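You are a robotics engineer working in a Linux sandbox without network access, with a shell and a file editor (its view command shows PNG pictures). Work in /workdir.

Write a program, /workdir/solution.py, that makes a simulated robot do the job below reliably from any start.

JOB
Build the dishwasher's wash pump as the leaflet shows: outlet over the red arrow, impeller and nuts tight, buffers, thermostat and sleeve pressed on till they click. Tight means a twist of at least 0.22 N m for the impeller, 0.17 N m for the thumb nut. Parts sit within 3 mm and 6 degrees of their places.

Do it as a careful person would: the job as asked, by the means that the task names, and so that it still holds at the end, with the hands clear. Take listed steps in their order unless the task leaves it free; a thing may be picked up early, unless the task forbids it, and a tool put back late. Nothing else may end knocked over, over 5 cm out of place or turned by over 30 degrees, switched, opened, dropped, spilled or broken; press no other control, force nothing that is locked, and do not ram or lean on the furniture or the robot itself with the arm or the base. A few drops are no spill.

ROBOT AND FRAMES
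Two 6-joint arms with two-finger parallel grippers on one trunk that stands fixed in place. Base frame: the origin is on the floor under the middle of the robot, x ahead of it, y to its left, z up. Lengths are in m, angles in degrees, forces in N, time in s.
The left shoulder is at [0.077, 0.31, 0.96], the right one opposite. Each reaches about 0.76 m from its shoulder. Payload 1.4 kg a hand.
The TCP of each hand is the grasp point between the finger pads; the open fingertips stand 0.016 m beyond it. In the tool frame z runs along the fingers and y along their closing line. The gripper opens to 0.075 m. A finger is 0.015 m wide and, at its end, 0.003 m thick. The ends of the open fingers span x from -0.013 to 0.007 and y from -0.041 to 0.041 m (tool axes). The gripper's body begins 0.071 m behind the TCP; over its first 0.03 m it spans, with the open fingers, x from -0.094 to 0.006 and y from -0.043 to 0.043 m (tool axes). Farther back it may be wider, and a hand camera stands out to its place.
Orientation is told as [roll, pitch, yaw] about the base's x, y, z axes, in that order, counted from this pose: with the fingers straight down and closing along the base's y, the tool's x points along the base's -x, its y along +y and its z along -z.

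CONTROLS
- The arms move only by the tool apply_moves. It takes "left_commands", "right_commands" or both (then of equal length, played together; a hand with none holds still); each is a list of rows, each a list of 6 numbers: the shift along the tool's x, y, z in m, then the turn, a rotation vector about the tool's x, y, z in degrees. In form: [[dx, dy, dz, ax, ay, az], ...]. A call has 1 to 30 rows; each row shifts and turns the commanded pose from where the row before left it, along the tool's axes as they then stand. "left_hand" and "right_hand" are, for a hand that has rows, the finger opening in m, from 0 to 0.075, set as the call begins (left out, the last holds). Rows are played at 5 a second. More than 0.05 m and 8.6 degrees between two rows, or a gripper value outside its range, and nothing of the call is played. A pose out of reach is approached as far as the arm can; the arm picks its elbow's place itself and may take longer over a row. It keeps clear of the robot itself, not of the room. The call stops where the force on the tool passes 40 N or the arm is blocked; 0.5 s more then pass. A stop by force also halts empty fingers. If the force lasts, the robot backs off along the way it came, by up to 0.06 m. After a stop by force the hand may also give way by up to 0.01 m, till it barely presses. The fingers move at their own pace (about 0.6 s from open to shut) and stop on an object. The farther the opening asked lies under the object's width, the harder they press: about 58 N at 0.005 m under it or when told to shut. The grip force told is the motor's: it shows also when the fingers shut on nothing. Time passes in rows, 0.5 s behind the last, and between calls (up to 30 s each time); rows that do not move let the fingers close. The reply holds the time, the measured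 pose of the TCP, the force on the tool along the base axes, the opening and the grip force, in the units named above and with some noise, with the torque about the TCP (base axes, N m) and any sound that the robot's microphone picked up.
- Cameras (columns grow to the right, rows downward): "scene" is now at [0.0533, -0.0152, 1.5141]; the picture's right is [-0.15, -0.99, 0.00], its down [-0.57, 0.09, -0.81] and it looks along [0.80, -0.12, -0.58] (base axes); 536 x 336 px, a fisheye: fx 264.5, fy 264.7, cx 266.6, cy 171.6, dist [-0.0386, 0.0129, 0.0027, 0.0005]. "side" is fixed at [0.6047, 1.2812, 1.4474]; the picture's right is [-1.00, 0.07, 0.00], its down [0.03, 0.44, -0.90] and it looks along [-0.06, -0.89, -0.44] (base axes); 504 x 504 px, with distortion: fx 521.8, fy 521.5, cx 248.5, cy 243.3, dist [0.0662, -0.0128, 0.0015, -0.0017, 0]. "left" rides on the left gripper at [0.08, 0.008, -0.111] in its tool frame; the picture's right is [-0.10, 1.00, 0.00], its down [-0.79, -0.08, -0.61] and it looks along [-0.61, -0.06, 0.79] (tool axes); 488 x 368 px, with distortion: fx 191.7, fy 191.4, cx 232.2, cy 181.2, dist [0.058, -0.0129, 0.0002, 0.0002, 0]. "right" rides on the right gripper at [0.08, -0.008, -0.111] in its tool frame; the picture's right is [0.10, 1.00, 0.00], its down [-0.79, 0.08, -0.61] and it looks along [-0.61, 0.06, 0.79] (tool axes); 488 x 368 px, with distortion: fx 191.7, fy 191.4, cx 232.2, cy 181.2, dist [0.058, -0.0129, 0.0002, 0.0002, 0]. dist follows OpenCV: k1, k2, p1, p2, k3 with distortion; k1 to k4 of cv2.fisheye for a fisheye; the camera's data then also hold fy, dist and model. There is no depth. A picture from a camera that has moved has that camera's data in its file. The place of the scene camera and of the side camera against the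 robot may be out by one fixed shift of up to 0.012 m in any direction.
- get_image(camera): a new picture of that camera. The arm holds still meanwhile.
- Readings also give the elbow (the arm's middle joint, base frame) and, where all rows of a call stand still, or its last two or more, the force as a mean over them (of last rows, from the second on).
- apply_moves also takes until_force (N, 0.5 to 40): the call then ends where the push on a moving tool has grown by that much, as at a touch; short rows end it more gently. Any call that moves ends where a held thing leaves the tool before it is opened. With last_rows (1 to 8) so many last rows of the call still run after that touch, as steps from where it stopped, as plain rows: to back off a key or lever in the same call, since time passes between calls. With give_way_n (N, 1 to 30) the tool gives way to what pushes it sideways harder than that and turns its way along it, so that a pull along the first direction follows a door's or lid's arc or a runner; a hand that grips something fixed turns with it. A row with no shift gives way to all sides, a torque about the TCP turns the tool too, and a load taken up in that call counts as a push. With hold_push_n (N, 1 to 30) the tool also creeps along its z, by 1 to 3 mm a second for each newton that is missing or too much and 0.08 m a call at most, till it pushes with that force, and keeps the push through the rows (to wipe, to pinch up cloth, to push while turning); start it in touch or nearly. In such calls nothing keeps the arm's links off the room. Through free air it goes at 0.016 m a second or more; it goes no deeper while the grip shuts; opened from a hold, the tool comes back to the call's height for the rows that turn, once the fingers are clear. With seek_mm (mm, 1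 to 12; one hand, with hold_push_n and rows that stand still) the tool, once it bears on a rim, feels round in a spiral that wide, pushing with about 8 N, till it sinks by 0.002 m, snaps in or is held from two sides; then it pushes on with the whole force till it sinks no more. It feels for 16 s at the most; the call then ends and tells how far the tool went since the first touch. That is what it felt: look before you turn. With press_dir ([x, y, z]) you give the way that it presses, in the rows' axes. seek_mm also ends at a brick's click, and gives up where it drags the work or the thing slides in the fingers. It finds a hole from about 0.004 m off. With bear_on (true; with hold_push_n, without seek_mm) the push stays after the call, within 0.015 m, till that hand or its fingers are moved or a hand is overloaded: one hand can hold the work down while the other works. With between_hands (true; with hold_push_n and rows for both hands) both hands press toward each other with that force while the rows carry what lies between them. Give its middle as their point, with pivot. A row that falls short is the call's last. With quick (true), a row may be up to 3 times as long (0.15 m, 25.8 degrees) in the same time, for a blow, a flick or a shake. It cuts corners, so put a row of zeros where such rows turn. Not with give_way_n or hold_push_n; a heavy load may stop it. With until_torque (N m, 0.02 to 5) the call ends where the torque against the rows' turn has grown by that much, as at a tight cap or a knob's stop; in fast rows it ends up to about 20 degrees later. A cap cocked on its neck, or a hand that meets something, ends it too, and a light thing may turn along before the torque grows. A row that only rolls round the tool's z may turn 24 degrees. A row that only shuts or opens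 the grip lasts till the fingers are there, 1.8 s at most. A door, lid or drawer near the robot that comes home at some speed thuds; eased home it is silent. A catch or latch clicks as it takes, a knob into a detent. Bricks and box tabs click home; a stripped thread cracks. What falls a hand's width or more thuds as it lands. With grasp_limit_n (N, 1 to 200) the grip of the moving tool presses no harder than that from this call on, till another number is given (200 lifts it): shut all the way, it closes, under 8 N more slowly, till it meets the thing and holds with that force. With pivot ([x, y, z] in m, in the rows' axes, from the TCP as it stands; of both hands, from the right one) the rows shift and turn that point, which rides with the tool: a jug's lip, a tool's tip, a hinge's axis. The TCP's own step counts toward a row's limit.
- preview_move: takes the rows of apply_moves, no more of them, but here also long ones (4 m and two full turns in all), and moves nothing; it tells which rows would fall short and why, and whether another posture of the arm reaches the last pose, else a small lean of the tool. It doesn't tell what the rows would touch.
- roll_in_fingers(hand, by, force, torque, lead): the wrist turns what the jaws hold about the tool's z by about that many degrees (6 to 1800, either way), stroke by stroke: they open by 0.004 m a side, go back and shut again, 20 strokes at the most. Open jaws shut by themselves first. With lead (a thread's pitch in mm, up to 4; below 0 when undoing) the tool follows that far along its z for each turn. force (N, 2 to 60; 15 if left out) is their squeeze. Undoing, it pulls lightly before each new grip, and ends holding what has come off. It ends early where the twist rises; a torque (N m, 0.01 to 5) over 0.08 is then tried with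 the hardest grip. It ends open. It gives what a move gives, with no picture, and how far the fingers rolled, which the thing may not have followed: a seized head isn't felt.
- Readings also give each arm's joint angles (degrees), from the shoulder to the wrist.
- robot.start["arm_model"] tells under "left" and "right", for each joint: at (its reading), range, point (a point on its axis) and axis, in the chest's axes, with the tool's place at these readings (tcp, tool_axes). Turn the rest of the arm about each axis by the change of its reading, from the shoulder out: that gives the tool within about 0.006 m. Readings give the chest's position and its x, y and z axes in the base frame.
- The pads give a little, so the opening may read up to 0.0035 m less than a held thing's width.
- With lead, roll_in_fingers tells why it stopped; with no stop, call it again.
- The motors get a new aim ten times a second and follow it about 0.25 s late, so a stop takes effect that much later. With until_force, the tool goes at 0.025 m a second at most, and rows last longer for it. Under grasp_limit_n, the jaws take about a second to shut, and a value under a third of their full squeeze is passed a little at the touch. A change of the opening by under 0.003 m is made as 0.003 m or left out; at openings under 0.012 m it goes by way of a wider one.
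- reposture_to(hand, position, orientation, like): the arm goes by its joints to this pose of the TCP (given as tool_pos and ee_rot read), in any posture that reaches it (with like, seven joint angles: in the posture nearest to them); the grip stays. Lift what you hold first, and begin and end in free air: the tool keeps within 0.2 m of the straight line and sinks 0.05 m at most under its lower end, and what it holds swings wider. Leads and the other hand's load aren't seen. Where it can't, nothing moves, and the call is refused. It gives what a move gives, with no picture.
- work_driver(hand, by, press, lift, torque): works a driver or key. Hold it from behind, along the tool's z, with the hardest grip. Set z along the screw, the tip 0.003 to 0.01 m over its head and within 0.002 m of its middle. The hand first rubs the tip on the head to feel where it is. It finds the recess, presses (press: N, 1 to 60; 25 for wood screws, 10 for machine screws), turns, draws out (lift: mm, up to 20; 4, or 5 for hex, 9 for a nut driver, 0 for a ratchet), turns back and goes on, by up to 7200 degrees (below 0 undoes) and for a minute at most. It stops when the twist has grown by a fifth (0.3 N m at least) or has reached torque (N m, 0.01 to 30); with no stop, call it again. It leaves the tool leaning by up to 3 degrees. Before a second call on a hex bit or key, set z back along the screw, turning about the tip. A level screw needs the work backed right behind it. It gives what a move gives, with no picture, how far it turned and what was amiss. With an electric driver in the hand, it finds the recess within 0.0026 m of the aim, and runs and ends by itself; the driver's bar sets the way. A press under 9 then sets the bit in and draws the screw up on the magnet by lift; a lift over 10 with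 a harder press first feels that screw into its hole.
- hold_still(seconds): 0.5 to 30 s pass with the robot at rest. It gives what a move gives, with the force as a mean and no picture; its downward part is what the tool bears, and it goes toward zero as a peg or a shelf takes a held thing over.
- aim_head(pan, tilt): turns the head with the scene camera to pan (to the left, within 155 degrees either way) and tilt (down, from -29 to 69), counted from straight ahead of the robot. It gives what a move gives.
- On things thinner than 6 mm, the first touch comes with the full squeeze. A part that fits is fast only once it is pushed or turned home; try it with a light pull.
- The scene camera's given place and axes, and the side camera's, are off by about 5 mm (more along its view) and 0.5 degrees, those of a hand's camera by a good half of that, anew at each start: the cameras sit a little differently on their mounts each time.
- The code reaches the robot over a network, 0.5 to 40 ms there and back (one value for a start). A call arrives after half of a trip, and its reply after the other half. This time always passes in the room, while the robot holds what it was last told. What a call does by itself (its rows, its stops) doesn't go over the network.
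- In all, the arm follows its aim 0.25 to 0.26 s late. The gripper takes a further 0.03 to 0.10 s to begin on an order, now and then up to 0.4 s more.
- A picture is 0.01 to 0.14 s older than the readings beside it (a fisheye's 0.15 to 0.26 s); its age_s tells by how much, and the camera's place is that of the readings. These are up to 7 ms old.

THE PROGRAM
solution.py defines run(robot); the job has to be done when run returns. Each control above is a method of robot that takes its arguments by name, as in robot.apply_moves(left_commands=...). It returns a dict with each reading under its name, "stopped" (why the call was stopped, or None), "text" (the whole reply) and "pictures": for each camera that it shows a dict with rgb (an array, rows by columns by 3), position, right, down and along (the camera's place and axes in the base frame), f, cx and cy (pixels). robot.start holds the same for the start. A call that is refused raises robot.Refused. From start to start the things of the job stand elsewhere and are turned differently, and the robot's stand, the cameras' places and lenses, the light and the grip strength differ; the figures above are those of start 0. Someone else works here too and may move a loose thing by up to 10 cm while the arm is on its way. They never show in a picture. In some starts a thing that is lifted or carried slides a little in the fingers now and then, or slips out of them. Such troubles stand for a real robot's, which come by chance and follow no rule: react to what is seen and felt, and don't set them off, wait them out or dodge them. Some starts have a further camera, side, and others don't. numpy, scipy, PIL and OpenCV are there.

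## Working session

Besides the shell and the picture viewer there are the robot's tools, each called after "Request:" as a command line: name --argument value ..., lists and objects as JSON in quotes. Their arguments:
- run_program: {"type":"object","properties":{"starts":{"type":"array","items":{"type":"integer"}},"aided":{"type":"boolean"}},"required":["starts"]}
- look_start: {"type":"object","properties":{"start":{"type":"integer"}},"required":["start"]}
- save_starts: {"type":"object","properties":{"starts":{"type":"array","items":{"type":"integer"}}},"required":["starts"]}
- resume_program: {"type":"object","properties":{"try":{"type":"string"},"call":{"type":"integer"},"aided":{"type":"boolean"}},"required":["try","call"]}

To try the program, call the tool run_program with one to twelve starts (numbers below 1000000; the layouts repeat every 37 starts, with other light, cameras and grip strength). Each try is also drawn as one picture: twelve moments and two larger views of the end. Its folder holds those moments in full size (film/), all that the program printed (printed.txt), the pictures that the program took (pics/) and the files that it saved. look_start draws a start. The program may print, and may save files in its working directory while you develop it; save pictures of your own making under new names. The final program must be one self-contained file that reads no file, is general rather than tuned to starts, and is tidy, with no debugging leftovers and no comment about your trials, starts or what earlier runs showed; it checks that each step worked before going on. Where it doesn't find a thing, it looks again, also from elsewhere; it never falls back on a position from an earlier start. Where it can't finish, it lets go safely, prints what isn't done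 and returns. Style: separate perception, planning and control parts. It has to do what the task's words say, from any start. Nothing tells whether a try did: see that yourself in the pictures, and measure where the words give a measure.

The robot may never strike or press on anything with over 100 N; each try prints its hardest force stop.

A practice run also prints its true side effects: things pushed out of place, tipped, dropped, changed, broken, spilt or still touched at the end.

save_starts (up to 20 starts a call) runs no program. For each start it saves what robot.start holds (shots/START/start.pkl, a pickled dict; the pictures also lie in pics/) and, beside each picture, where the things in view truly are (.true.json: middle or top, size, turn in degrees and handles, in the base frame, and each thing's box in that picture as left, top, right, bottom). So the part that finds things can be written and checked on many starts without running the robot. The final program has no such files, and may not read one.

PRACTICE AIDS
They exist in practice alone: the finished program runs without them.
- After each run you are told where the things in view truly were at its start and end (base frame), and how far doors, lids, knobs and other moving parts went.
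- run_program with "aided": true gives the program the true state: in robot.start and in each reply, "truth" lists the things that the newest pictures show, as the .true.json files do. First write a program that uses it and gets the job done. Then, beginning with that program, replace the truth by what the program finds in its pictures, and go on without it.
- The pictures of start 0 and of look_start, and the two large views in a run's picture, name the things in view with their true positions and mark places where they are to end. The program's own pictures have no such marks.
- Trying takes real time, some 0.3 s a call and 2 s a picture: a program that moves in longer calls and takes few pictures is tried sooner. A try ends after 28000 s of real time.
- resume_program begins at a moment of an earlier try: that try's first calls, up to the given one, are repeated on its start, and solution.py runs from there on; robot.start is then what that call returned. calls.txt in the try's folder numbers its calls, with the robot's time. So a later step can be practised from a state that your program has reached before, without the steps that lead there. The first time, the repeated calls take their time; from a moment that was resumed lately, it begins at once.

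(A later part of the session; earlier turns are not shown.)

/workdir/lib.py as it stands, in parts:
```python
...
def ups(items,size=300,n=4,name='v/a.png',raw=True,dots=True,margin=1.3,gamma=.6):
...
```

```bash
cd /workdir && export OMP_NUM_THREADS=1; grep -E 'look.*sleeve' runs/014_start7/notes.txt | head -5; grep -E 'look.*slinger' runs/014_start2/notes.txt | sed -n 3,8p; cat > q1.py <<'E'
from lib import *
ups([('014_start9',(466,485,490)),('014_start7',(312,315,316)),('014_start2',(57,59,60))],240,6,margin=1.6)
E
python q1.py
```

```text
 298  334.7 look right {sleeve:0.39}
 300  335.8 look right {sleeve:0.38}
 312  346.7 look right {sleeve:0.34}
 315  354.2 look left {sleeve:0.17 motor:-1.00}
 316  354.2 look right {sleeve:0.17 motor:-1.00}
  57   73.7 look left {slinger:0.24}
  60   80.0 look left {slinger:0.32 motor:0.57}
  61   80.0 look right {slinger:0.28 motor:0.50}
  63   81.8 look left {slinger:0.28}
  64   81.8 look right {slinger:0.47}
  69   85.9 look left {slinger:0.23}
```

View /workdir/v/a.png

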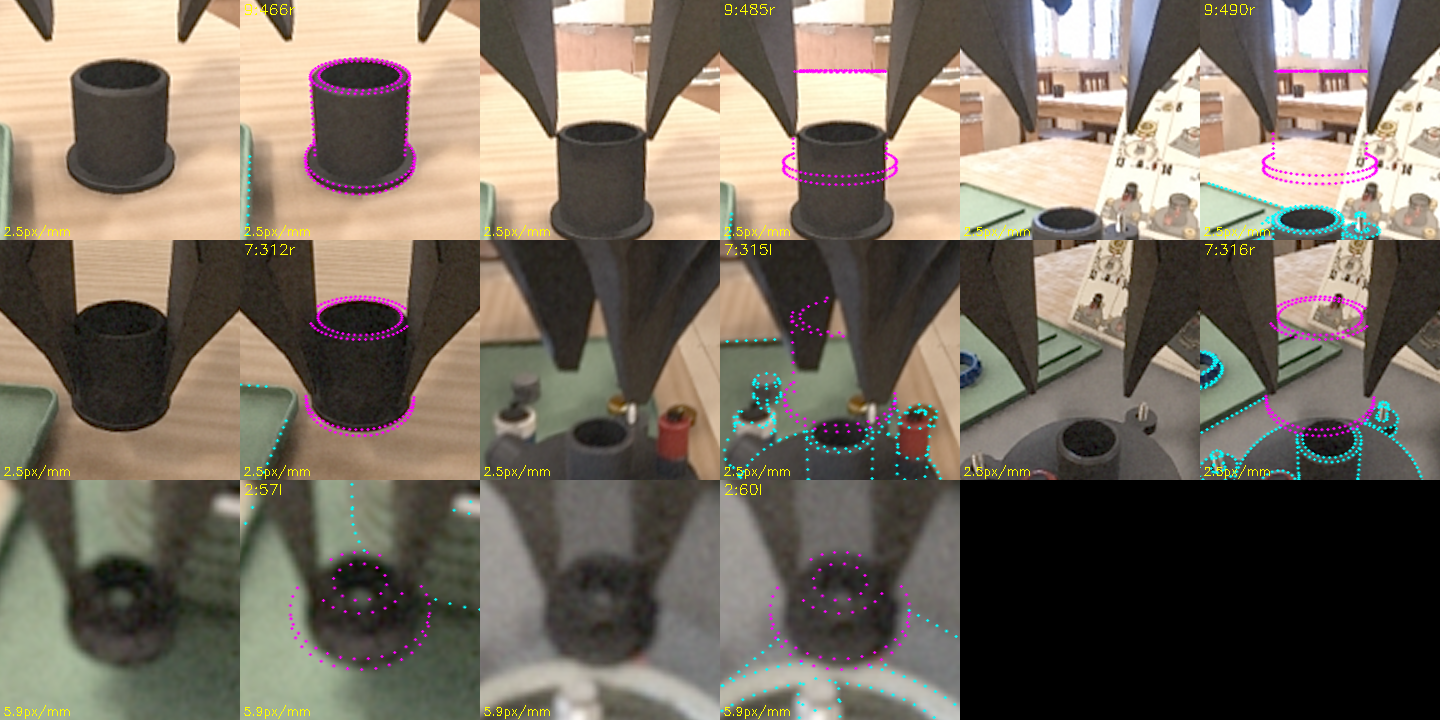

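```bash
cd /workdir; wc -l src/*.py; cat src/a_geometry.py src/b_models.py src/c_world.py
```

```text
   207 src/a_geometry.py
   243 src/b_models.py
   217 src/c_world.py
   256 src/d_vision.py
    36 src/dev.py
   271 src/e_find.py
   411 src/f_plan.py
   159 src/g_control.py
   169 src/h_moves.py
   363 src/i_skills.py
   275 src/j_job.py
    61 src/xlib.py
  2668 total
"""Assembles the dishwasher's wash pump with two arms.

Lengths are in mm and angles in radians, except where a name or a comment says degrees.
Poses are 4 x 4 matrices; a twist is (shift of the origin, turn).

Parts of the file: geometry, models, perception, planning, control, skills, the job.
"""
import itertools
from collections import namedtuple

import cv2
import numpy as np
from scipy.spatial import ConvexHull, cKDTree
from scipy.spatial.transform import Rotation

# =============================================================================================
# Geometry and kinematics
# =============================================================================================

DEG = np.pi / 180
X, Y, Z = np.eye(3)
SIGN = {'left': 1, 'right': -1}
OTHER = {'left': 'right', 'right': 'left'}
FINGERS_DOWN = np.diag([-1., 1., -1.])
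JOINT_AXES = (Z, Y, Y, Y, X, Z)
LINKS = np.array([(20, 0, 0), (0, 0, 264), (245, 0, 60), (0, 0, -74), (0, 0, 0), (-44, 0, -166.3)])
JOINT_LOW = np.array([-130, -85, -60, -176, -86, -116]) * DEG
JOINT_HIGH = np.array([130, 100, 84, -3, 86, 116]) * DEG
STRETCH = 507.0  # from the shoulder to the wrist, with the elbow still a little bent


class Trouble(Exception):
    """A step did not work out."""


class Crowded(Trouble):
    """The robot found no room for a move."""


class Slipped(Trouble):
    """A held thing has left the fingers, or seems to have."""


class Lost(Trouble):
    """A thing is nowhere in sight."""


def norm(vectors):
    return np.sqrt(np.sum(np.square(vectors), axis=-1))


def skew(v):
    return np.array([[0, -v[2], v[1]], [v[2], 0, -v[0]], [-v[1], v[0], 0]])


def rotation(vector):
    return cv2.Rodrigues(np.array(vector, float))[0]


def rotation_vector(matrix):
    return Rotation.from_matrix(matrix).as_rotvec()


def pose(place=(0, 0, 0), axes=None):
    result = np.eye(4)
    result[:3, 3] = place
    if axes is not None:
        result[:3, :3] = axes
    return result


def turned(vector):
    return pose(axes=rotation(vector))


def inverse(a):
    return pose(-a[:3, :3].T @ a[:3, 3], a[:3, :3].T)


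def transform(a, points):
    return np.asarray(points, float) @ a[:3, :3].T + a[:3, 3]


def raised(a, height):
    return pose(Z * height) @ a


def between(a, b, share):
    turn = rotation_vector(b[:3, :3] @ a[:3, :3].T)
    return pose(a[:3, 3] + share * (b[:3, 3] - a[:3, 3]), rotation(turn * share) @ a[:3, :3])


def difference(goal, a):
    """Shift and turn that bring pose a to the goal."""
    return np.r_[goal[:3, 3] - a[:3, 3], rotation_vector(goal[:3, :3] @ a[:3, :3].T)]


def twist_at(point):
    """Matrix that expresses a twist as the shift of the given point and the turn."""
    result = np.eye(6)
    result[:3, 3:] = -skew(point)
    return result


def wrap(angle):
    return (angle + np.pi) % (2 * np.pi) - np.pi


def polar(radius, angle, height=0.):
    angle = np.asarray(angle, float)
    return np.stack([radius * np.cos(angle), radius * np.sin(angle), height + 0 * angle], -1)


def ring(radius, height=0., count=10):
    return polar(radius, np.arange(count) * 2 * np.pi / count, height)


def bearing(vector):
    return np.arctan2(vector[1], vector[0])


def tilt_of(a):
    return np.arccos(np.clip(a[2, 2], -1, 1))


def hand_axes(heading, lean):
    """Tool axes for fingers that point down and lean forward, toward the heading."""
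    return rotation(Z * heading) @ rotation(-Y * lean) @ FINGERS_DOWN


def shoulder(side):
    return np.array([60., 300. * SIGN[side], 960.])


def chain(side, q):
    """Tool pose, joint places and joint axes for joint angles q."""
    place, axes = shoulder(side), np.eye(3)
    places, directions = np.empty((6, 3)), np.empty((6, 3))
    for k in range(6):
        places[k], directions[k] = place, axes @ JOINT_AXES[k]
        axes = axes @ rotation(JOINT_AXES[k] * q[k])
        place = place + axes @ LINKS[k]
    return pose(place, axes @ FINGERS_DOWN), places, directions


def forward(side, q):
    return chain(side, q)[0]


def jacobian(side, q, point=None):
    """Shift of a point that rides with the tool (the TCP if none), and turn, for each joint."""
    tool, places, directions = chain(side, q)
    point = tool[:3, 3] if point is None else point
    return np.vstack([np.cross(directions, point - places).T, directions.T])


def solve_joints(side, tool):
    """Joint angles for a tool pose, and how far it lies inside the arm's range (about mm)."""
    axes = tool[:3, :3] @ FINGERS_DOWN
    wrist = tool[:3, 3] - axes @ LINKS[5] - shoulder(side)
    swing = bearing(wrist)
    axes = rotation(-Z * swing) @ axes
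    pitch, sway = np.arctan2(axes[0, 2], axes[2, 2]), -np.arcsin(np.clip(axes[1, 2], -1, 1))
    roll = bearing((rotation(Y * pitch) @ rotation(X * sway)).T @ axes[:, 0])
    out = np.hypot(*wrist[:2]) - LINKS[0, 0] - LINKS[3, 2] * np.sin(pitch)
    up = wrist[2] - LINKS[3, 2] * np.cos(pitch)
    upper, lower, span = norm(LINKS[1]), norm(LINKS[2]), np.hypot(out, up)
    bend = np.arccos(np.clip((span ** 2 - upper ** 2 - lower ** 2) / (2 * upper * lower), -1, 1))
    lift = np.arctan2(out, up) - np.arctan2(lower * np.sin(bend), upper + lower * np.cos(bend))
    elbow = bend - np.arctan2(LINKS[2, 0], LINKS[2, 2])
    q = np.array([swing, lift, elbow, pitch - lift - elbow, sway, roll])
    return q, min(STRETCH - span, np.min(np.minimum(q - JOINT_LOW, JOINT_HIGH - q)) / DEG)


def gravity_torques(side, q):
    """Rough torques (N m) that the arm's own weight puts on its joints."""
    tool, places, directions = chain(side, q)
    masses = ((1, (places[1] + places[2]) / 2, 1.0), (2, (places[2] + places[3]) / 2, 0.9),
              (2, places[3], 0.4), (5, transform(tool, (-30, 0, -130)), 1.1))
    torques = np.zeros(6)
    for last, centre, kilograms in masses:
        arm = centre - places[:last + 1]
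        axes = directions[:last + 1]
        torques[:last + 1] += kilograms * 9.81e-3 * (arm[:, 0] * axes[:, 1] - arm[:, 1] * axes[:, 0])
    return torques


def reported_tool(reply, side):
    axes = Rotation.from_euler('xyz', reply[side + '_ee_rot'], degrees=True).as_matrix()
    return pose(np.multiply(reply[side + '_tool_pos'], 1000), axes @ FINGERS_DOWN)


def reported_joints(reply, side):
    """Joint angles that agree best with both the rounded tool pose and the rounded angles."""
    a, s = reply[side + '_joint angles'], SIGN[side]
    q = np.array([-s * a[0], a[1], a[3] - 90, a[4] - 90, s * (a[5] - 90), s * a[6]]) * DEG
    weights = np.repeat([.6, 1 / DEG], 3)
    slope = jacobian(side, q) * weights[:, None]
    miss = difference(reported_tool(reply, side), forward(side, q)) * weights
    return q + np.linalg.solve(slope.T @ slope + np.eye(6) / DEG ** 2, slope.T @ miss)


def reported_camera(picture):
    axes = np.column_stack([picture['right'], picture['down'], picture['along']])
    return pose(np.multiply(picture['position'], 1000), Rotation.from_matrix(axes).as_matrix())


# =============================================================================================
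# Models of the parts, the bench and the gripper
# =============================================================================================

BEVEL = .2
# Edges that the cameras look for: T top outer, t top inner, B bottom outer, S side outline.
Tube = namedtuple('Tube', 'inner outer bottom top edges x y', defaults=('', 0., 0.))
# A line counts only from the side that `facing` points to, if that is given.
Line = namedtuple('Line', 'start end facing', defaults=(None,))


class Shape:
    """A rigid thing made of upright tubes and straight lines, standing on its own z = 0."""

    def __init__(self, tubes, lines=(), folds=0, limbs=()):
        self.tubes, self.lines = list(tubes), list(lines)
        self.limbs = limbs  # further shapes, each with its pose in this one
        self.folds = folds  # looks alike this many times in a full turn; 0 if it is round
        self.solids = np.array([t[:4] + t[5:] for t in self.tubes], float).reshape(-1, 6)
        self.cloud = self._surface_points()
        self.height = self.cloud[:, 2].max()
        self.radius = norm(self.cloud[:, :2]).max()
        self.middle = Z * self.height / 2

    def _surface_points(self, step=4.):
        points = []
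        for t in self.tubes:
            angles = np.linspace(0, 2 * np.pi, int(2 * np.pi * t.outer / step) + 5, endpoint=False)
            levels = np.linspace(t.top, t.bottom, int((t.top - t.bottom) / (2 * step)) + 2)
            rings = [(t.outer, z) for z in levels]
            rings += [(r, t.top) for r in np.arange(t.inner, t.outer - 1, 2 * step)]
            points += [polar(r, angles, z) + (t.x, t.y, 0) for r, z in rings]
        for line in self.lines:
            count = int(norm(np.subtract(line.end, line.start)) / step) + 2
            points.append(np.linspace(line.start, line.end, count))
        return np.concatenate(points + [transform(at, limb.cloud) for at, limb in self.limbs])

    def edges(self, eye, step):
        """Points and tangents along the edges as seen from the eye, `step` radians apart."""
        points, tangents = [np.empty((0, 3))], [np.empty((0, 3))]

        def add_line(start, end):
            start, along = np.array(start, float), np.subtract(end, start)
            sight = start + along / 2 - eye
            count = int(np.clip(norm(np.cross(along, sight)) / (sight @ sight) / step, 1, 60))
            points.append(start + np.outer((np.arange(count) + .5) / count, along))
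            tangents.append(np.tile(along / norm(along), (count, 1)))

        for t in self.tubes:
            centre = np.array([t.x, t.y, 0.])
            for mark, radius, z in (('T', t.outer, t.top - BEVEL), ('t', t.inner, t.top - BEVEL),
                                    ('B', t.outer, t.bottom + BEVEL)):
                if mark in t.edges:
                    count = np.clip(5.5 * radius / norm(centre + Z * z - eye) / step, 8, 120)
                    angles = np.linspace(0, 2 * np.pi, int(count), endpoint=False)
                    points.append(polar(radius, angles, z) + centre)
                    tangents.append(polar(1, angles + np.pi / 2))
            if 'S' in t.edges and norm((eye - centre)[:2]) > t.outer:
                spread = np.arccos(t.outer / norm((eye - centre)[:2]))
                for foot in polar(t.outer, bearing(eye - centre) + np.array([-spread, spread])):
                    add_line(centre + foot + Z * t.bottom, centre + foot + Z * t.top)
        for line in self.lines:
            if line.facing is None or (eye - line.start) @ line.facing > 0:
                add_line(line.start, line.end)
        for at, limb in self.limbs:
            own_points, own_tangents = limb.edges(transform(inverse(at), eye), step)
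            points.append(transform(at, own_points))
            tangents.append(own_tangents @ at[:3, :3].T)
        return np.concatenate(points), np.concatenate(tangents)

    def on_outline(self, points, tangents, eye):
        """Which edge points have something else than this shape on one side, seen from the eye?"""
        rays = points - eye
        across = np.cross(rays, tangents)
        across *= 1.2 / (norm(across)[:, None] + 1e-9)
        return ~np.all([self.hides(eye + 2 * (rays + way * across), eye) for way in (1, -1)], axis=0)

    def hides(self, points, eye, skin=.35):
        """Which of the points does this shape hide from the eye?"""
        inner, outer, bottom, top, x, y = self.solids.T
        ray = eye - points
        rise = np.where(abs(ray[:, 2:]) < 1e-6, 1e-6, ray[:, 2:])
        low, high = (bottom + skin - points[:, 2:]) / rise, (top - skin - points[:, 2:]) / rise
        enter, leave = np.maximum(np.minimum(low, high), 0), np.minimum(np.maximum(low, high), 1)
        dx, dy = points[:, :1] - x, points[:, 1:2] - y
        a = ray[:, :1] ** 2 + ray[:, 1:2] ** 2 + 1e-9
        b, c = dx * ray[:, :1] + dy * ray[:, 1:2], dx ** 2 + dy ** 2
        nearest, first, last = ((a * s + 2 * b) * s + c for s in
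                                (np.minimum(np.maximum(-b / a, enter), leave), enter, leave))
        bore = np.where(inner > 0, (inner + skin) ** 2, -1)
        hidden = np.any((leave > enter) & (nearest < (outer - skin) ** 2)
                        & (np.maximum(first, last) > bore), axis=1)
        for at, limb in self.limbs:
            hidden |= limb.hides(transform(inverse(at), points), transform(inverse(at), eye))
        return hidden


class Hull:
    """A convex piece of the gripper."""

    def __init__(self, corners):
        self.corners = np.array(corners, float)
        planes = np.unique(ConvexHull(self.corners).equations.round(5), axis=0)
        self.normals, self.offsets = planes[:, :3], planes[:, 3]

    def distance(self, points):
        return np.max(points @ self.normals.T + self.offsets, axis=1)

    def hides(self, points, eye, skin):
        start = points @ self.normals.T + self.offsets - skin
        end = self.normals @ eye + self.offsets - skin
        crossing = start / np.where(abs(start - end) < 1e-9, 1e-9, start - end)
        enter = np.max(np.where(start > 0, np.where(end < 0, crossing, 2), 0), axis=1)
        leave = np.min(np.where((start <= 0) & (end > 0), crossing, 1), axis=1)
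        return enter < leave


def box(xs, ys, zs):
    return Hull(list(itertools.product(xs, ys, zs)))


def slab_outline(half, bottom, top, corner):
    """The outline of a flat rectangular thing: the foot of near sides, the top of far ones."""
    lines = []
    for outward, along in ((X, Y), (-X, Y), (Y, X), (-Y, X)):
        middle, reach = outward * (*half, 0), along * (*half, 0) - along * corner
        lines += [Line(middle - reach + Z * z, middle + reach + Z * z, outward * way)
                  for z, way in ((bottom, 1), (top, -1))]
    return lines


TABLE_HEIGHT = 740.
TRAY_FLOOR, TRAY_RIM = 4., 10.7
TRAYS = {'left tray': (-6.5, 290.5, 0), 'right tray': (-6.5, -291., 0)}  # in the bench's frame
TRAY_HALF = (157.5, 129.)
TRAY_OUTLINE = slab_outline(TRAY_HALF, 0, TRAY_RIM, 12)
HOLDER = (-45.5, 31.)  # the thermostat's stand on the right tray
TABLE_FRONT, TABLE_SIDE = -205., 570.
LEAFLET_FOOT, LEAFLET_SIDE, LEAFLET_TOP = 165., 340., 280.

STUDS = [tuple(p[:2]) for p in polar(56., np.array([0, 120, 240]) * DEG)]
PINS = [(-52., -85.7), (-52., 85.7)]
CUP, SOCKET = (40.2, 81.9), (-34., 0.)
ARROW = [(46.5, -56.7, 8.3), (53.3, -91.8, 8.3), (26.5, -68.3, 8.3)]
BASE_HALF, BASE_TOP = (80., 110.), 8.3
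OUTLET = pose(Z * 29, rotation(Z * -60.5 * DEG) @ rotation(Y * 90 * DEG))

SHAPES = {
    'left tray': Shape([Tube(0, 20, TRAY_FLOOR, 12, '', 94.5, -72.5)], TRAY_OUTLINE, folds=1),
    'right tray': Shape([Tube(4, 7, TRAY_FLOOR, 14, '', *HOLDER)], TRAY_OUTLINE, folds=1),
< truncated lines 372-390 >
... 14.2, 'TtBS'), Tube(4.5, 9.7, 0, 4, 'BS'),
                          Tube(4.5, 10.2, 4, 10.8), Tube(4.5, 11.2, 5, 9.8)]),
    'impeller': Shape([Tube(4.3, 26, 0, 4.2, 'TB'), Tube(15, 26, 13.9, 17.2, 'TtB'),
                       Tube(15, 22, 4.2, 13.9)]),
    'gasket': Shape([Tube(40.3, 45.5, 1.8, 2.2, 'Tt'), Tube(41.2, 44.7, 0, 4)]),
    'heater tube': Shape([Tube(32, 36, 0, 27.8, 'TtBS')]),
    'guide ring': Shape([Tube(28, 30.9, 0, 5.4, 'B'), Tube(28, 36, 5.4, 8.4, 'TB'),
                         Tube(28, 31.05, 8.4, 20.2, 'Tt')]),
    'housing': Shape(
        [Tube(0, 45.7, 0, 43.3, 'BS'), Tube(0, 46.05, 43.3, 47, 'T'), Tube(12.05, 14.5, 47, 74, 'TtBS'),
         Tube(4.95, 6.9, 47, 61.1, 'tBS', *SOCKET)]
        + [Tube(3.4, 9.4, 40, 47.7, 'TtB', *stud) for stud in STUDS],
        folds=1, limbs=[(OUTLET, Shape([Tube(0, 13.1, 46, 76.8, 'TS')]))]),
    'nut': Shape([Tube(3.1, 12, 5, 14, 'TtBS'), Tube(3.1, 6.9, 0, 5, 'BS')]),
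    'sleeve': Shape([Tube(15.7, 23, 0, 3.5, 'TB'), Tube(15.7, 18.9, 3.5, 39.6, 'TtS')]),
    'thermostat': Shape([Tube(0, 3.95, 0, 9, 'BS'), Tube(0, 7, 9, 25.6, 'TBS'), Tube(0, 4.5, 25.6, 27)]),
    'clamp ring': Shape([Tube(20, 22, 0, 11.9, 'TtBS')]),
}

# A ring of points on a part with its colour, and by how much (log) its brightness may vary.
Patch = namedtuple('Patch', 'radius height colour gloss', defaults=(.3,))
WHITE, BLACK, BRASS = (215, 203, 188), (28, 26, 23), (150, 105, 36)
PAINT = {
    'buffer': [Patch(5, 19.5, (112, 106, 106))],
    'capacitor': [Patch(12.8, 52, WHITE), Patch(9, 52, (60, 55, 55), .45)],
    'slinger': [Patch(9.3, 3, BLACK, .4)],
    'seal plate': [Patch(25, 4.5, WHITE)],
    'seal seat': [Patch(7.2, 12, (238, 228, 218), .2)],
    'spring seal': [Patch(8, 14, (138, 127, 113), .35)],
    'impeller': [Patch(20, 17, (225, 205, 148))],
    'gasket': [Patch(43, 3, (165, 85, 55), .4)],
    'heater tube': [Patch(34, 28, (190, 182, 172), .35)],
    'guide ring': [Patch(29.5, 20, (55, 76, 120), .35)],
    'housing': [Patch(22, 47, (66, 62, 60))],
    'nut': [Patch(8, 14, BRASS, .5)],
    'sleeve': [Patch(15.8, 24, BLACK, .4)],
    'thermostat': [Patch(2.5, 17, (160, 52, 46), .4), Patch(.8, 4, (160, 120, 50), .6)],
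    'clamp ring': [Patch(21, 12, (130, 128, 118), .5)],
}
DULL = {'slinger': .25, 'sleeve': .25, 'housing': .5}  # how well edges show inside a dark part's outline
PARTS = list(PAINT) + ['buffer', 'nut', 'nut']
GASKET_RAILS = 8.

FULL_OPENING = 75.
# Cuts through a finger: z, far x, near x, thickness.
FINGER_CUTS = [(16.5, -7, 6, 1.8), (6, -13, 7, 3.3), (-9, -22, 7, 4.8), (-27, -40, 7, 11),
               (-48, -93, 7, 22), (-71, -93, 7, 22)]
FINGER = [Hull([(x, y, z) for z, far, near, thick in FINGER_CUTS[a:b]
                for x in (far, near) for y in (0, thick)]) for a, b in ((0, 3), (2, 4), (3, 6))]
PALM = [box((-94, 8), (-50, 50), (-86, -63)),
        Hull([p + (-44, 0, 0) for z in (-86, -200) for p in polar(33, np.arange(8) * 45 * DEG, z)])]
CAMERA_MOUNT = [box((-14, 76), (-16, 16), (-130, -113)), box((72, 110), (-22, 22), (-135, -100))]
# The outline of the open fingers as the left hand's own camera sees it.
FINGER_OUTLINES = [
    [(0.4, 37.89, 16.8), (-6.6, 37.99, 16.3), (-12.6, 37.42, 6.3), (-21.6, 37.2, -8.7), (-39.6, 38.69, -26.7)],
    [(6.9, 39.36, 15.3), (6.9, 43.45, -8.2), (6.9, 46.84, -19.2), (6.9, 54.09, -36.0)],
    [(3.4, -37.99, 16.8), (-6.6, -38.04, 16.3), (-12.6, -37.35, 6.3), (-21.6, -36.83, -8.7), (-39.6, -38.47, -26.7)],
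    [(6.9, -39.28, 15.3), (6.9, -43.36, -8.2), (6.9, -46.87, -19.2), (6.9, -54.09, -36.0)],
    [(5.4, 6.6, -63.2), (5.4, 21.6, -63.2)],
    [(6.4, -2.4, -74.1), (6.4, -15.4, -74.1)]]


def finger_outline(side):
    mirror = np.array([1, SIGN[side], 1])
    return Shape([], [Line(mirror * a, mirror * b) for outline in FINGER_OUTLINES
                      for a, b in zip(outline, outline[1:])])


def gripper_pieces(opening, with_camera=True):
    """The gripper's hulls, each with the pose that takes tool coordinates into its own."""
    fingers = [(hull, pose(-Y * opening / 2, np.diag([1, s, 1])))
               for s in (1, -1) for hull in FINGER]
    return fingers + [(hull, pose()) for hull in PALM + CAMERA_MOUNT * with_camera]


# =============================================================================================
# Perception: one Kalman filter holds the arms' errors and the poses of all things
# =============================================================================================

def spread(across, up, tilt, turn):
    """Standard deviations of a pose, from mm and degrees."""
    return np.array([across, across, up, tilt * DEG, tilt * DEG, turn * DEG])


SLIDE = np.array([.7, .05, .7, .1 * DEG, 2 * DEG, .1 * DEG])  # of a thing between the fingers


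class Node:
    """A frame whose pose within its parent is estimated; a thing, if it has a shape."""

    def __init__(self, world, name, parent, local, deviation, shape=None):
        self.name, self.parent, self.local, self.shape = name, parent, local, shape
        self.slots = world.reserve(deviation)
        self.misses = 0  # pictures in a row that should have shown the thing and did not
        self.votes = 0.  # evidence for each of the turns in which the thing looks nearly alike

    def locate(self, state, known):
        """The pose in the room, and how its twist depends on the state."""
        if self not in known:
            above, slope = (self.parent.locate(state, known) if self.parent
                            else (pose(), np.zeros((6, len(state)))))
            here, slope = above @ self.corrected(state), slope.copy()
            slope[:, self.slots] += twist_at(-here[:3, 3]) @ np.kron(np.eye(2), above[:3, :3])
            known[self] = here, slope
        return known[self]

    def corrected(self, state):
        error = state[self.slots]
        return pose(self.local[:3, 3] + error[:3], rotation(error[3:]) @ self.local[:3, :3])


class Hand:
    """The true tool frame: the joint readings plus offsets, sag, backlash and a wandering rest."""

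    SLACK = np.array([.12, .08, .08, .15, .15, .15]) * DEG

    def __init__(self, world, side, trunk):
        self.side, self.parent = side, None
        self.mounting = Node(world, 'shoulder', trunk, pose(shoulder(side)), spread(2, 2, .4, .1))
        self.offset = world.reserve(np.array([1, 1, 1.2, 2.5, 2.5, 2.5]) * DEG)
        self.sag = world.reserve(np.array([.001, .05, .06, .3, .3, .1]) * DEG,
                                 np.array([0, .07, .07, .4, .4, .2]) * DEG)
        self.backlash = world.reserve(np.array([.08, .04, .04, .08, .08, .08]) * DEG,
                                      np.array([-.15, -.02, 0, -.05, -.1, -.1]) * DEG)
        self.slack = world.reserve(self.SLACK)
        self.q, self.sense, self.load = np.zeros(6), np.zeros(6), np.zeros(6)
        self.opening = self.width = FULL_OPENING  # now, and when it last took hold
        self.fingers = Node(world, 'fingers', self, pose(), np.zeros(6), finger_outline(side))

    def bend(self, state, q):
        """True joint angles less the readings."""
        return (state[self.offset] + state[self.sag] * (gravity_torques(self.side, q) + self.load)
                + state[self.backlash] * self.sense + state[self.slack])

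    def base(self, state, known):
        above, slope = self.mounting.locate(state, known)
        return above @ pose(-shoulder(self.side)), slope

    def locate(self, state, known):
        if self not in known:
            base, slope = self.base(state, known)
            tool, places, axes = chain(self.side, self.q + self.bend(state, self.q))
            axes, slope = axes @ base[:3, :3].T, slope.copy()
            joints = np.vstack([np.cross(transform(base, places), axes).T, axes.T])
            torques = gravity_torques(self.side, self.q) + self.load
            for slots, factor in ((self.offset, 1), (self.sag, torques),
                                  (self.backlash, self.sense), (self.slack, 1)):
                slope[:, slots] += joints * factor
            known[self] = base @ tool, slope
        return known[self]


class World:
    """What is known about the robot and the things, with its uncertainty."""

    def __init__(self, start):
        self.state, self.covariance, self.known = np.zeros(0), np.zeros((0, 0)), {}
        self.trunk = Node(self, 'trunk', None, pose(Z * 960), spread(1, 4, .7, 1.5))
        self.floor = Node(self, 'floor', self.trunk, pose(-Z * 960), spread(0, 0, 0, 0))
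        self.hands = {side: Hand(self, side, self.floor) for side in SIGN}
        self.cameras = {'scene': Node(self, 'scene', self.floor, pose(), spread(8, 8, .7, .7))}
        for side, hand in self.hands.items():
            mount = inverse(reported_tool(start, side)) @ reported_camera(start['pictures'][side])
            self.cameras[side] = Node(self, side, hand, mount, spread(2.4, 2.6, .25, .25))
        self.bench = Node(self, 'bench', None, pose(), np.zeros(6))
        self.things = []
        self.trays, self.motor = [self.add(name) for name in TRAYS], self.add('motor')
        self.parts = [self.add(name) for name in PARTS]

    def reserve(self, deviation, mean=0.):
        first, count = len(self.state), len(deviation)
        self.state = np.r_[self.state, np.zeros(count) + mean]
        self.covariance = np.pad(self.covariance, (0, count))
        self.covariance[first:, first:] = np.diag(np.square(deviation))
        self.known = {}
        return slice(first, first + count)

    def pose(self, node):
        return node.locate(self.state, self.known)[0]

    def place(self, node):
        return self.pose(node)[:3, 3]

    def relative(self, node, base):
        return inverse(self.pose(base)) @ self.pose(node)

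    def doubt(self, node, base):
        """Standard deviation (mm) of a node's place relative to another, in the worst direction."""
        slope = node.locate(self.state, self.known)[1] - base.locate(self.state, self.known)[1]
        slope = twist_at(self.place(node))[:3] @ slope
        return np.sqrt(np.linalg.eigvalsh(slope @ self.covariance @ slope.T)[-1])

    def family(self, node):
        """A node with all that rides on it."""
        return [node] + [member for thing in self.things if thing.parent is node
                         for member in self.family(thing)]

    def found(self):
        return [thing for thing in self.things if thing.parent is not None]

    def lay(self, thing, there, deviation):
        """Takes a thing to lie on the bench at this pose in the room."""
        self.put(thing, self.bench, inverse(self.pose(self.bench)) @ there, deviation)

    def snapshot(self):
        return (self.state.copy(), self.covariance.copy(),
                [(thing, thing.parent, thing.local) for thing in self.things])

    def restore(self, snapshot):
        self.state, self.covariance, self.known = snapshot[0].copy(), snapshot[1].copy(), {}
        for thing, parent, local in snapshot[2]:
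            thing.parent, thing.local = parent, local

    def correct(self, state, covariance):
        self.state, self.covariance, self.known = state, (covariance + covariance.T) / 2, {}
        for thing in self.things:
            thing.local = thing.corrected(state)
            state[thing.slots] = 0

    def put(self, node, parent, local, deviation):
        """Forgets what was known of a node's pose and gives it this one."""
        node.parent, node.local, self.known = parent, local, {}
        self.state[node.slots] = 0
        self.covariance[node.slots] = self.covariance[:, node.slots] = 0
        self.loosen(node, deviation)

    def loosen(self, node, deviation):
        self.covariance[node.slots, node.slots] += np.diag(np.square(deviation))

    def attach(self, node, parent):
        """From now on the node rides with another parent."""
        here, slope = node.locate(self.state, self.known)
        above, parent_slope = parent.locate(self.state, self.known)
        change = np.eye(len(self.state))
        change[node.slots] = (np.kron(np.eye(2), above[:3, :3].T) @ twist_at(here[:3, 3])
                              @ (slope - parent_slope))
        node.parent, node.local = parent, inverse(above) @ here
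        self.state[node.slots] = 0
        self.correct(self.state, change @ self.covariance @ change.T)

    def measure(self, rows, misses, deviation):
        """Kalman update with linear measurements: rows @ change of state = misses."""
        shared = self.covariance @ rows.T
        gain = shared @ np.linalg.inv(rows @ shared + np.diag(np.square(deviation)))
        self.correct(self.state + gain @ misses, self.covariance - gain @ shared.T)

    def constrain(self, node, base, goal, axes, deviation):
        """Uses contact: in the chosen axes of the base, the node has the goal's pose."""
        above = self.pose(base)
        slope = node.locate(self.state, self.known)[1] - base.locate(self.state, self.known)[1]
        slope = np.kron(np.eye(2), above[:3, :3].T) @ twist_at(self.place(node)) @ slope
        self.measure(slope[axes], difference(goal, self.relative(node, base))[axes], deviation)

    def joints_moved(self, side, q, sense, opening):
        """Takes new joint readings; the farther an arm moves, the less its slack is known."""
        hand = self.hands[side]
        step = np.maximum(abs(q - hand.q) - .15 * DEG, 0)
        kept = np.exp(-step.sum() / .5 - .05 * (step > 0) - .15 * abs(sense - hand.sense))
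        hand.q, hand.sense, hand.opening, self.known = q, sense, opening, {}
        self.state[hand.slack] *= kept
        self.covariance[hand.slack] *= kept[:, None]
        self.covariance[:, hand.slack] *= kept
        self.covariance[hand.slack, hand.slack] += np.diag((1 - kept ** 2) * Hand.SLACK ** 2)

    def arm_frame(self, side):
        return self.hands[side].base(self.state, self.known)[0]

    def joints_for(self, side, tool, near=None):
        """The readings at which a hand truly has this pose, and the margin to the arm's limits."""
        local = inverse(self.arm_frame(side)) @ tool
        q, margin = solve_joints(side, local)
        q = q - self.hands[side].bend(self.state, q if near is None else near)
        return q, min(margin + 3, solve_joints(side, forward(side, q))[1])

    def tool_at(self, side, q):
        return self.arm_frame(side) @ forward(side, q + self.hands[side].bend(self.state, q))

    def add(self, name):
        """A thing that has not been found yet."""
        self.things.append(Node(self, name, None, pose(), np.zeros(6), SHAPES[name]))
        return self.things[-1]

    def tray_margin(self, points):
        """How far points lie inside the outline of the nearest tray."""
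        inside = [TRAY_HALF - abs(transform(inverse(self.pose(tray)), points)[..., :2])
                  for tray in self.trays]
        return np.min(inside, axis=-1).max(axis=0)

    def support_height(self, points):
        return TABLE_HEIGHT + TRAY_FLOOR * (self.tray_margin(points) > 0)
```

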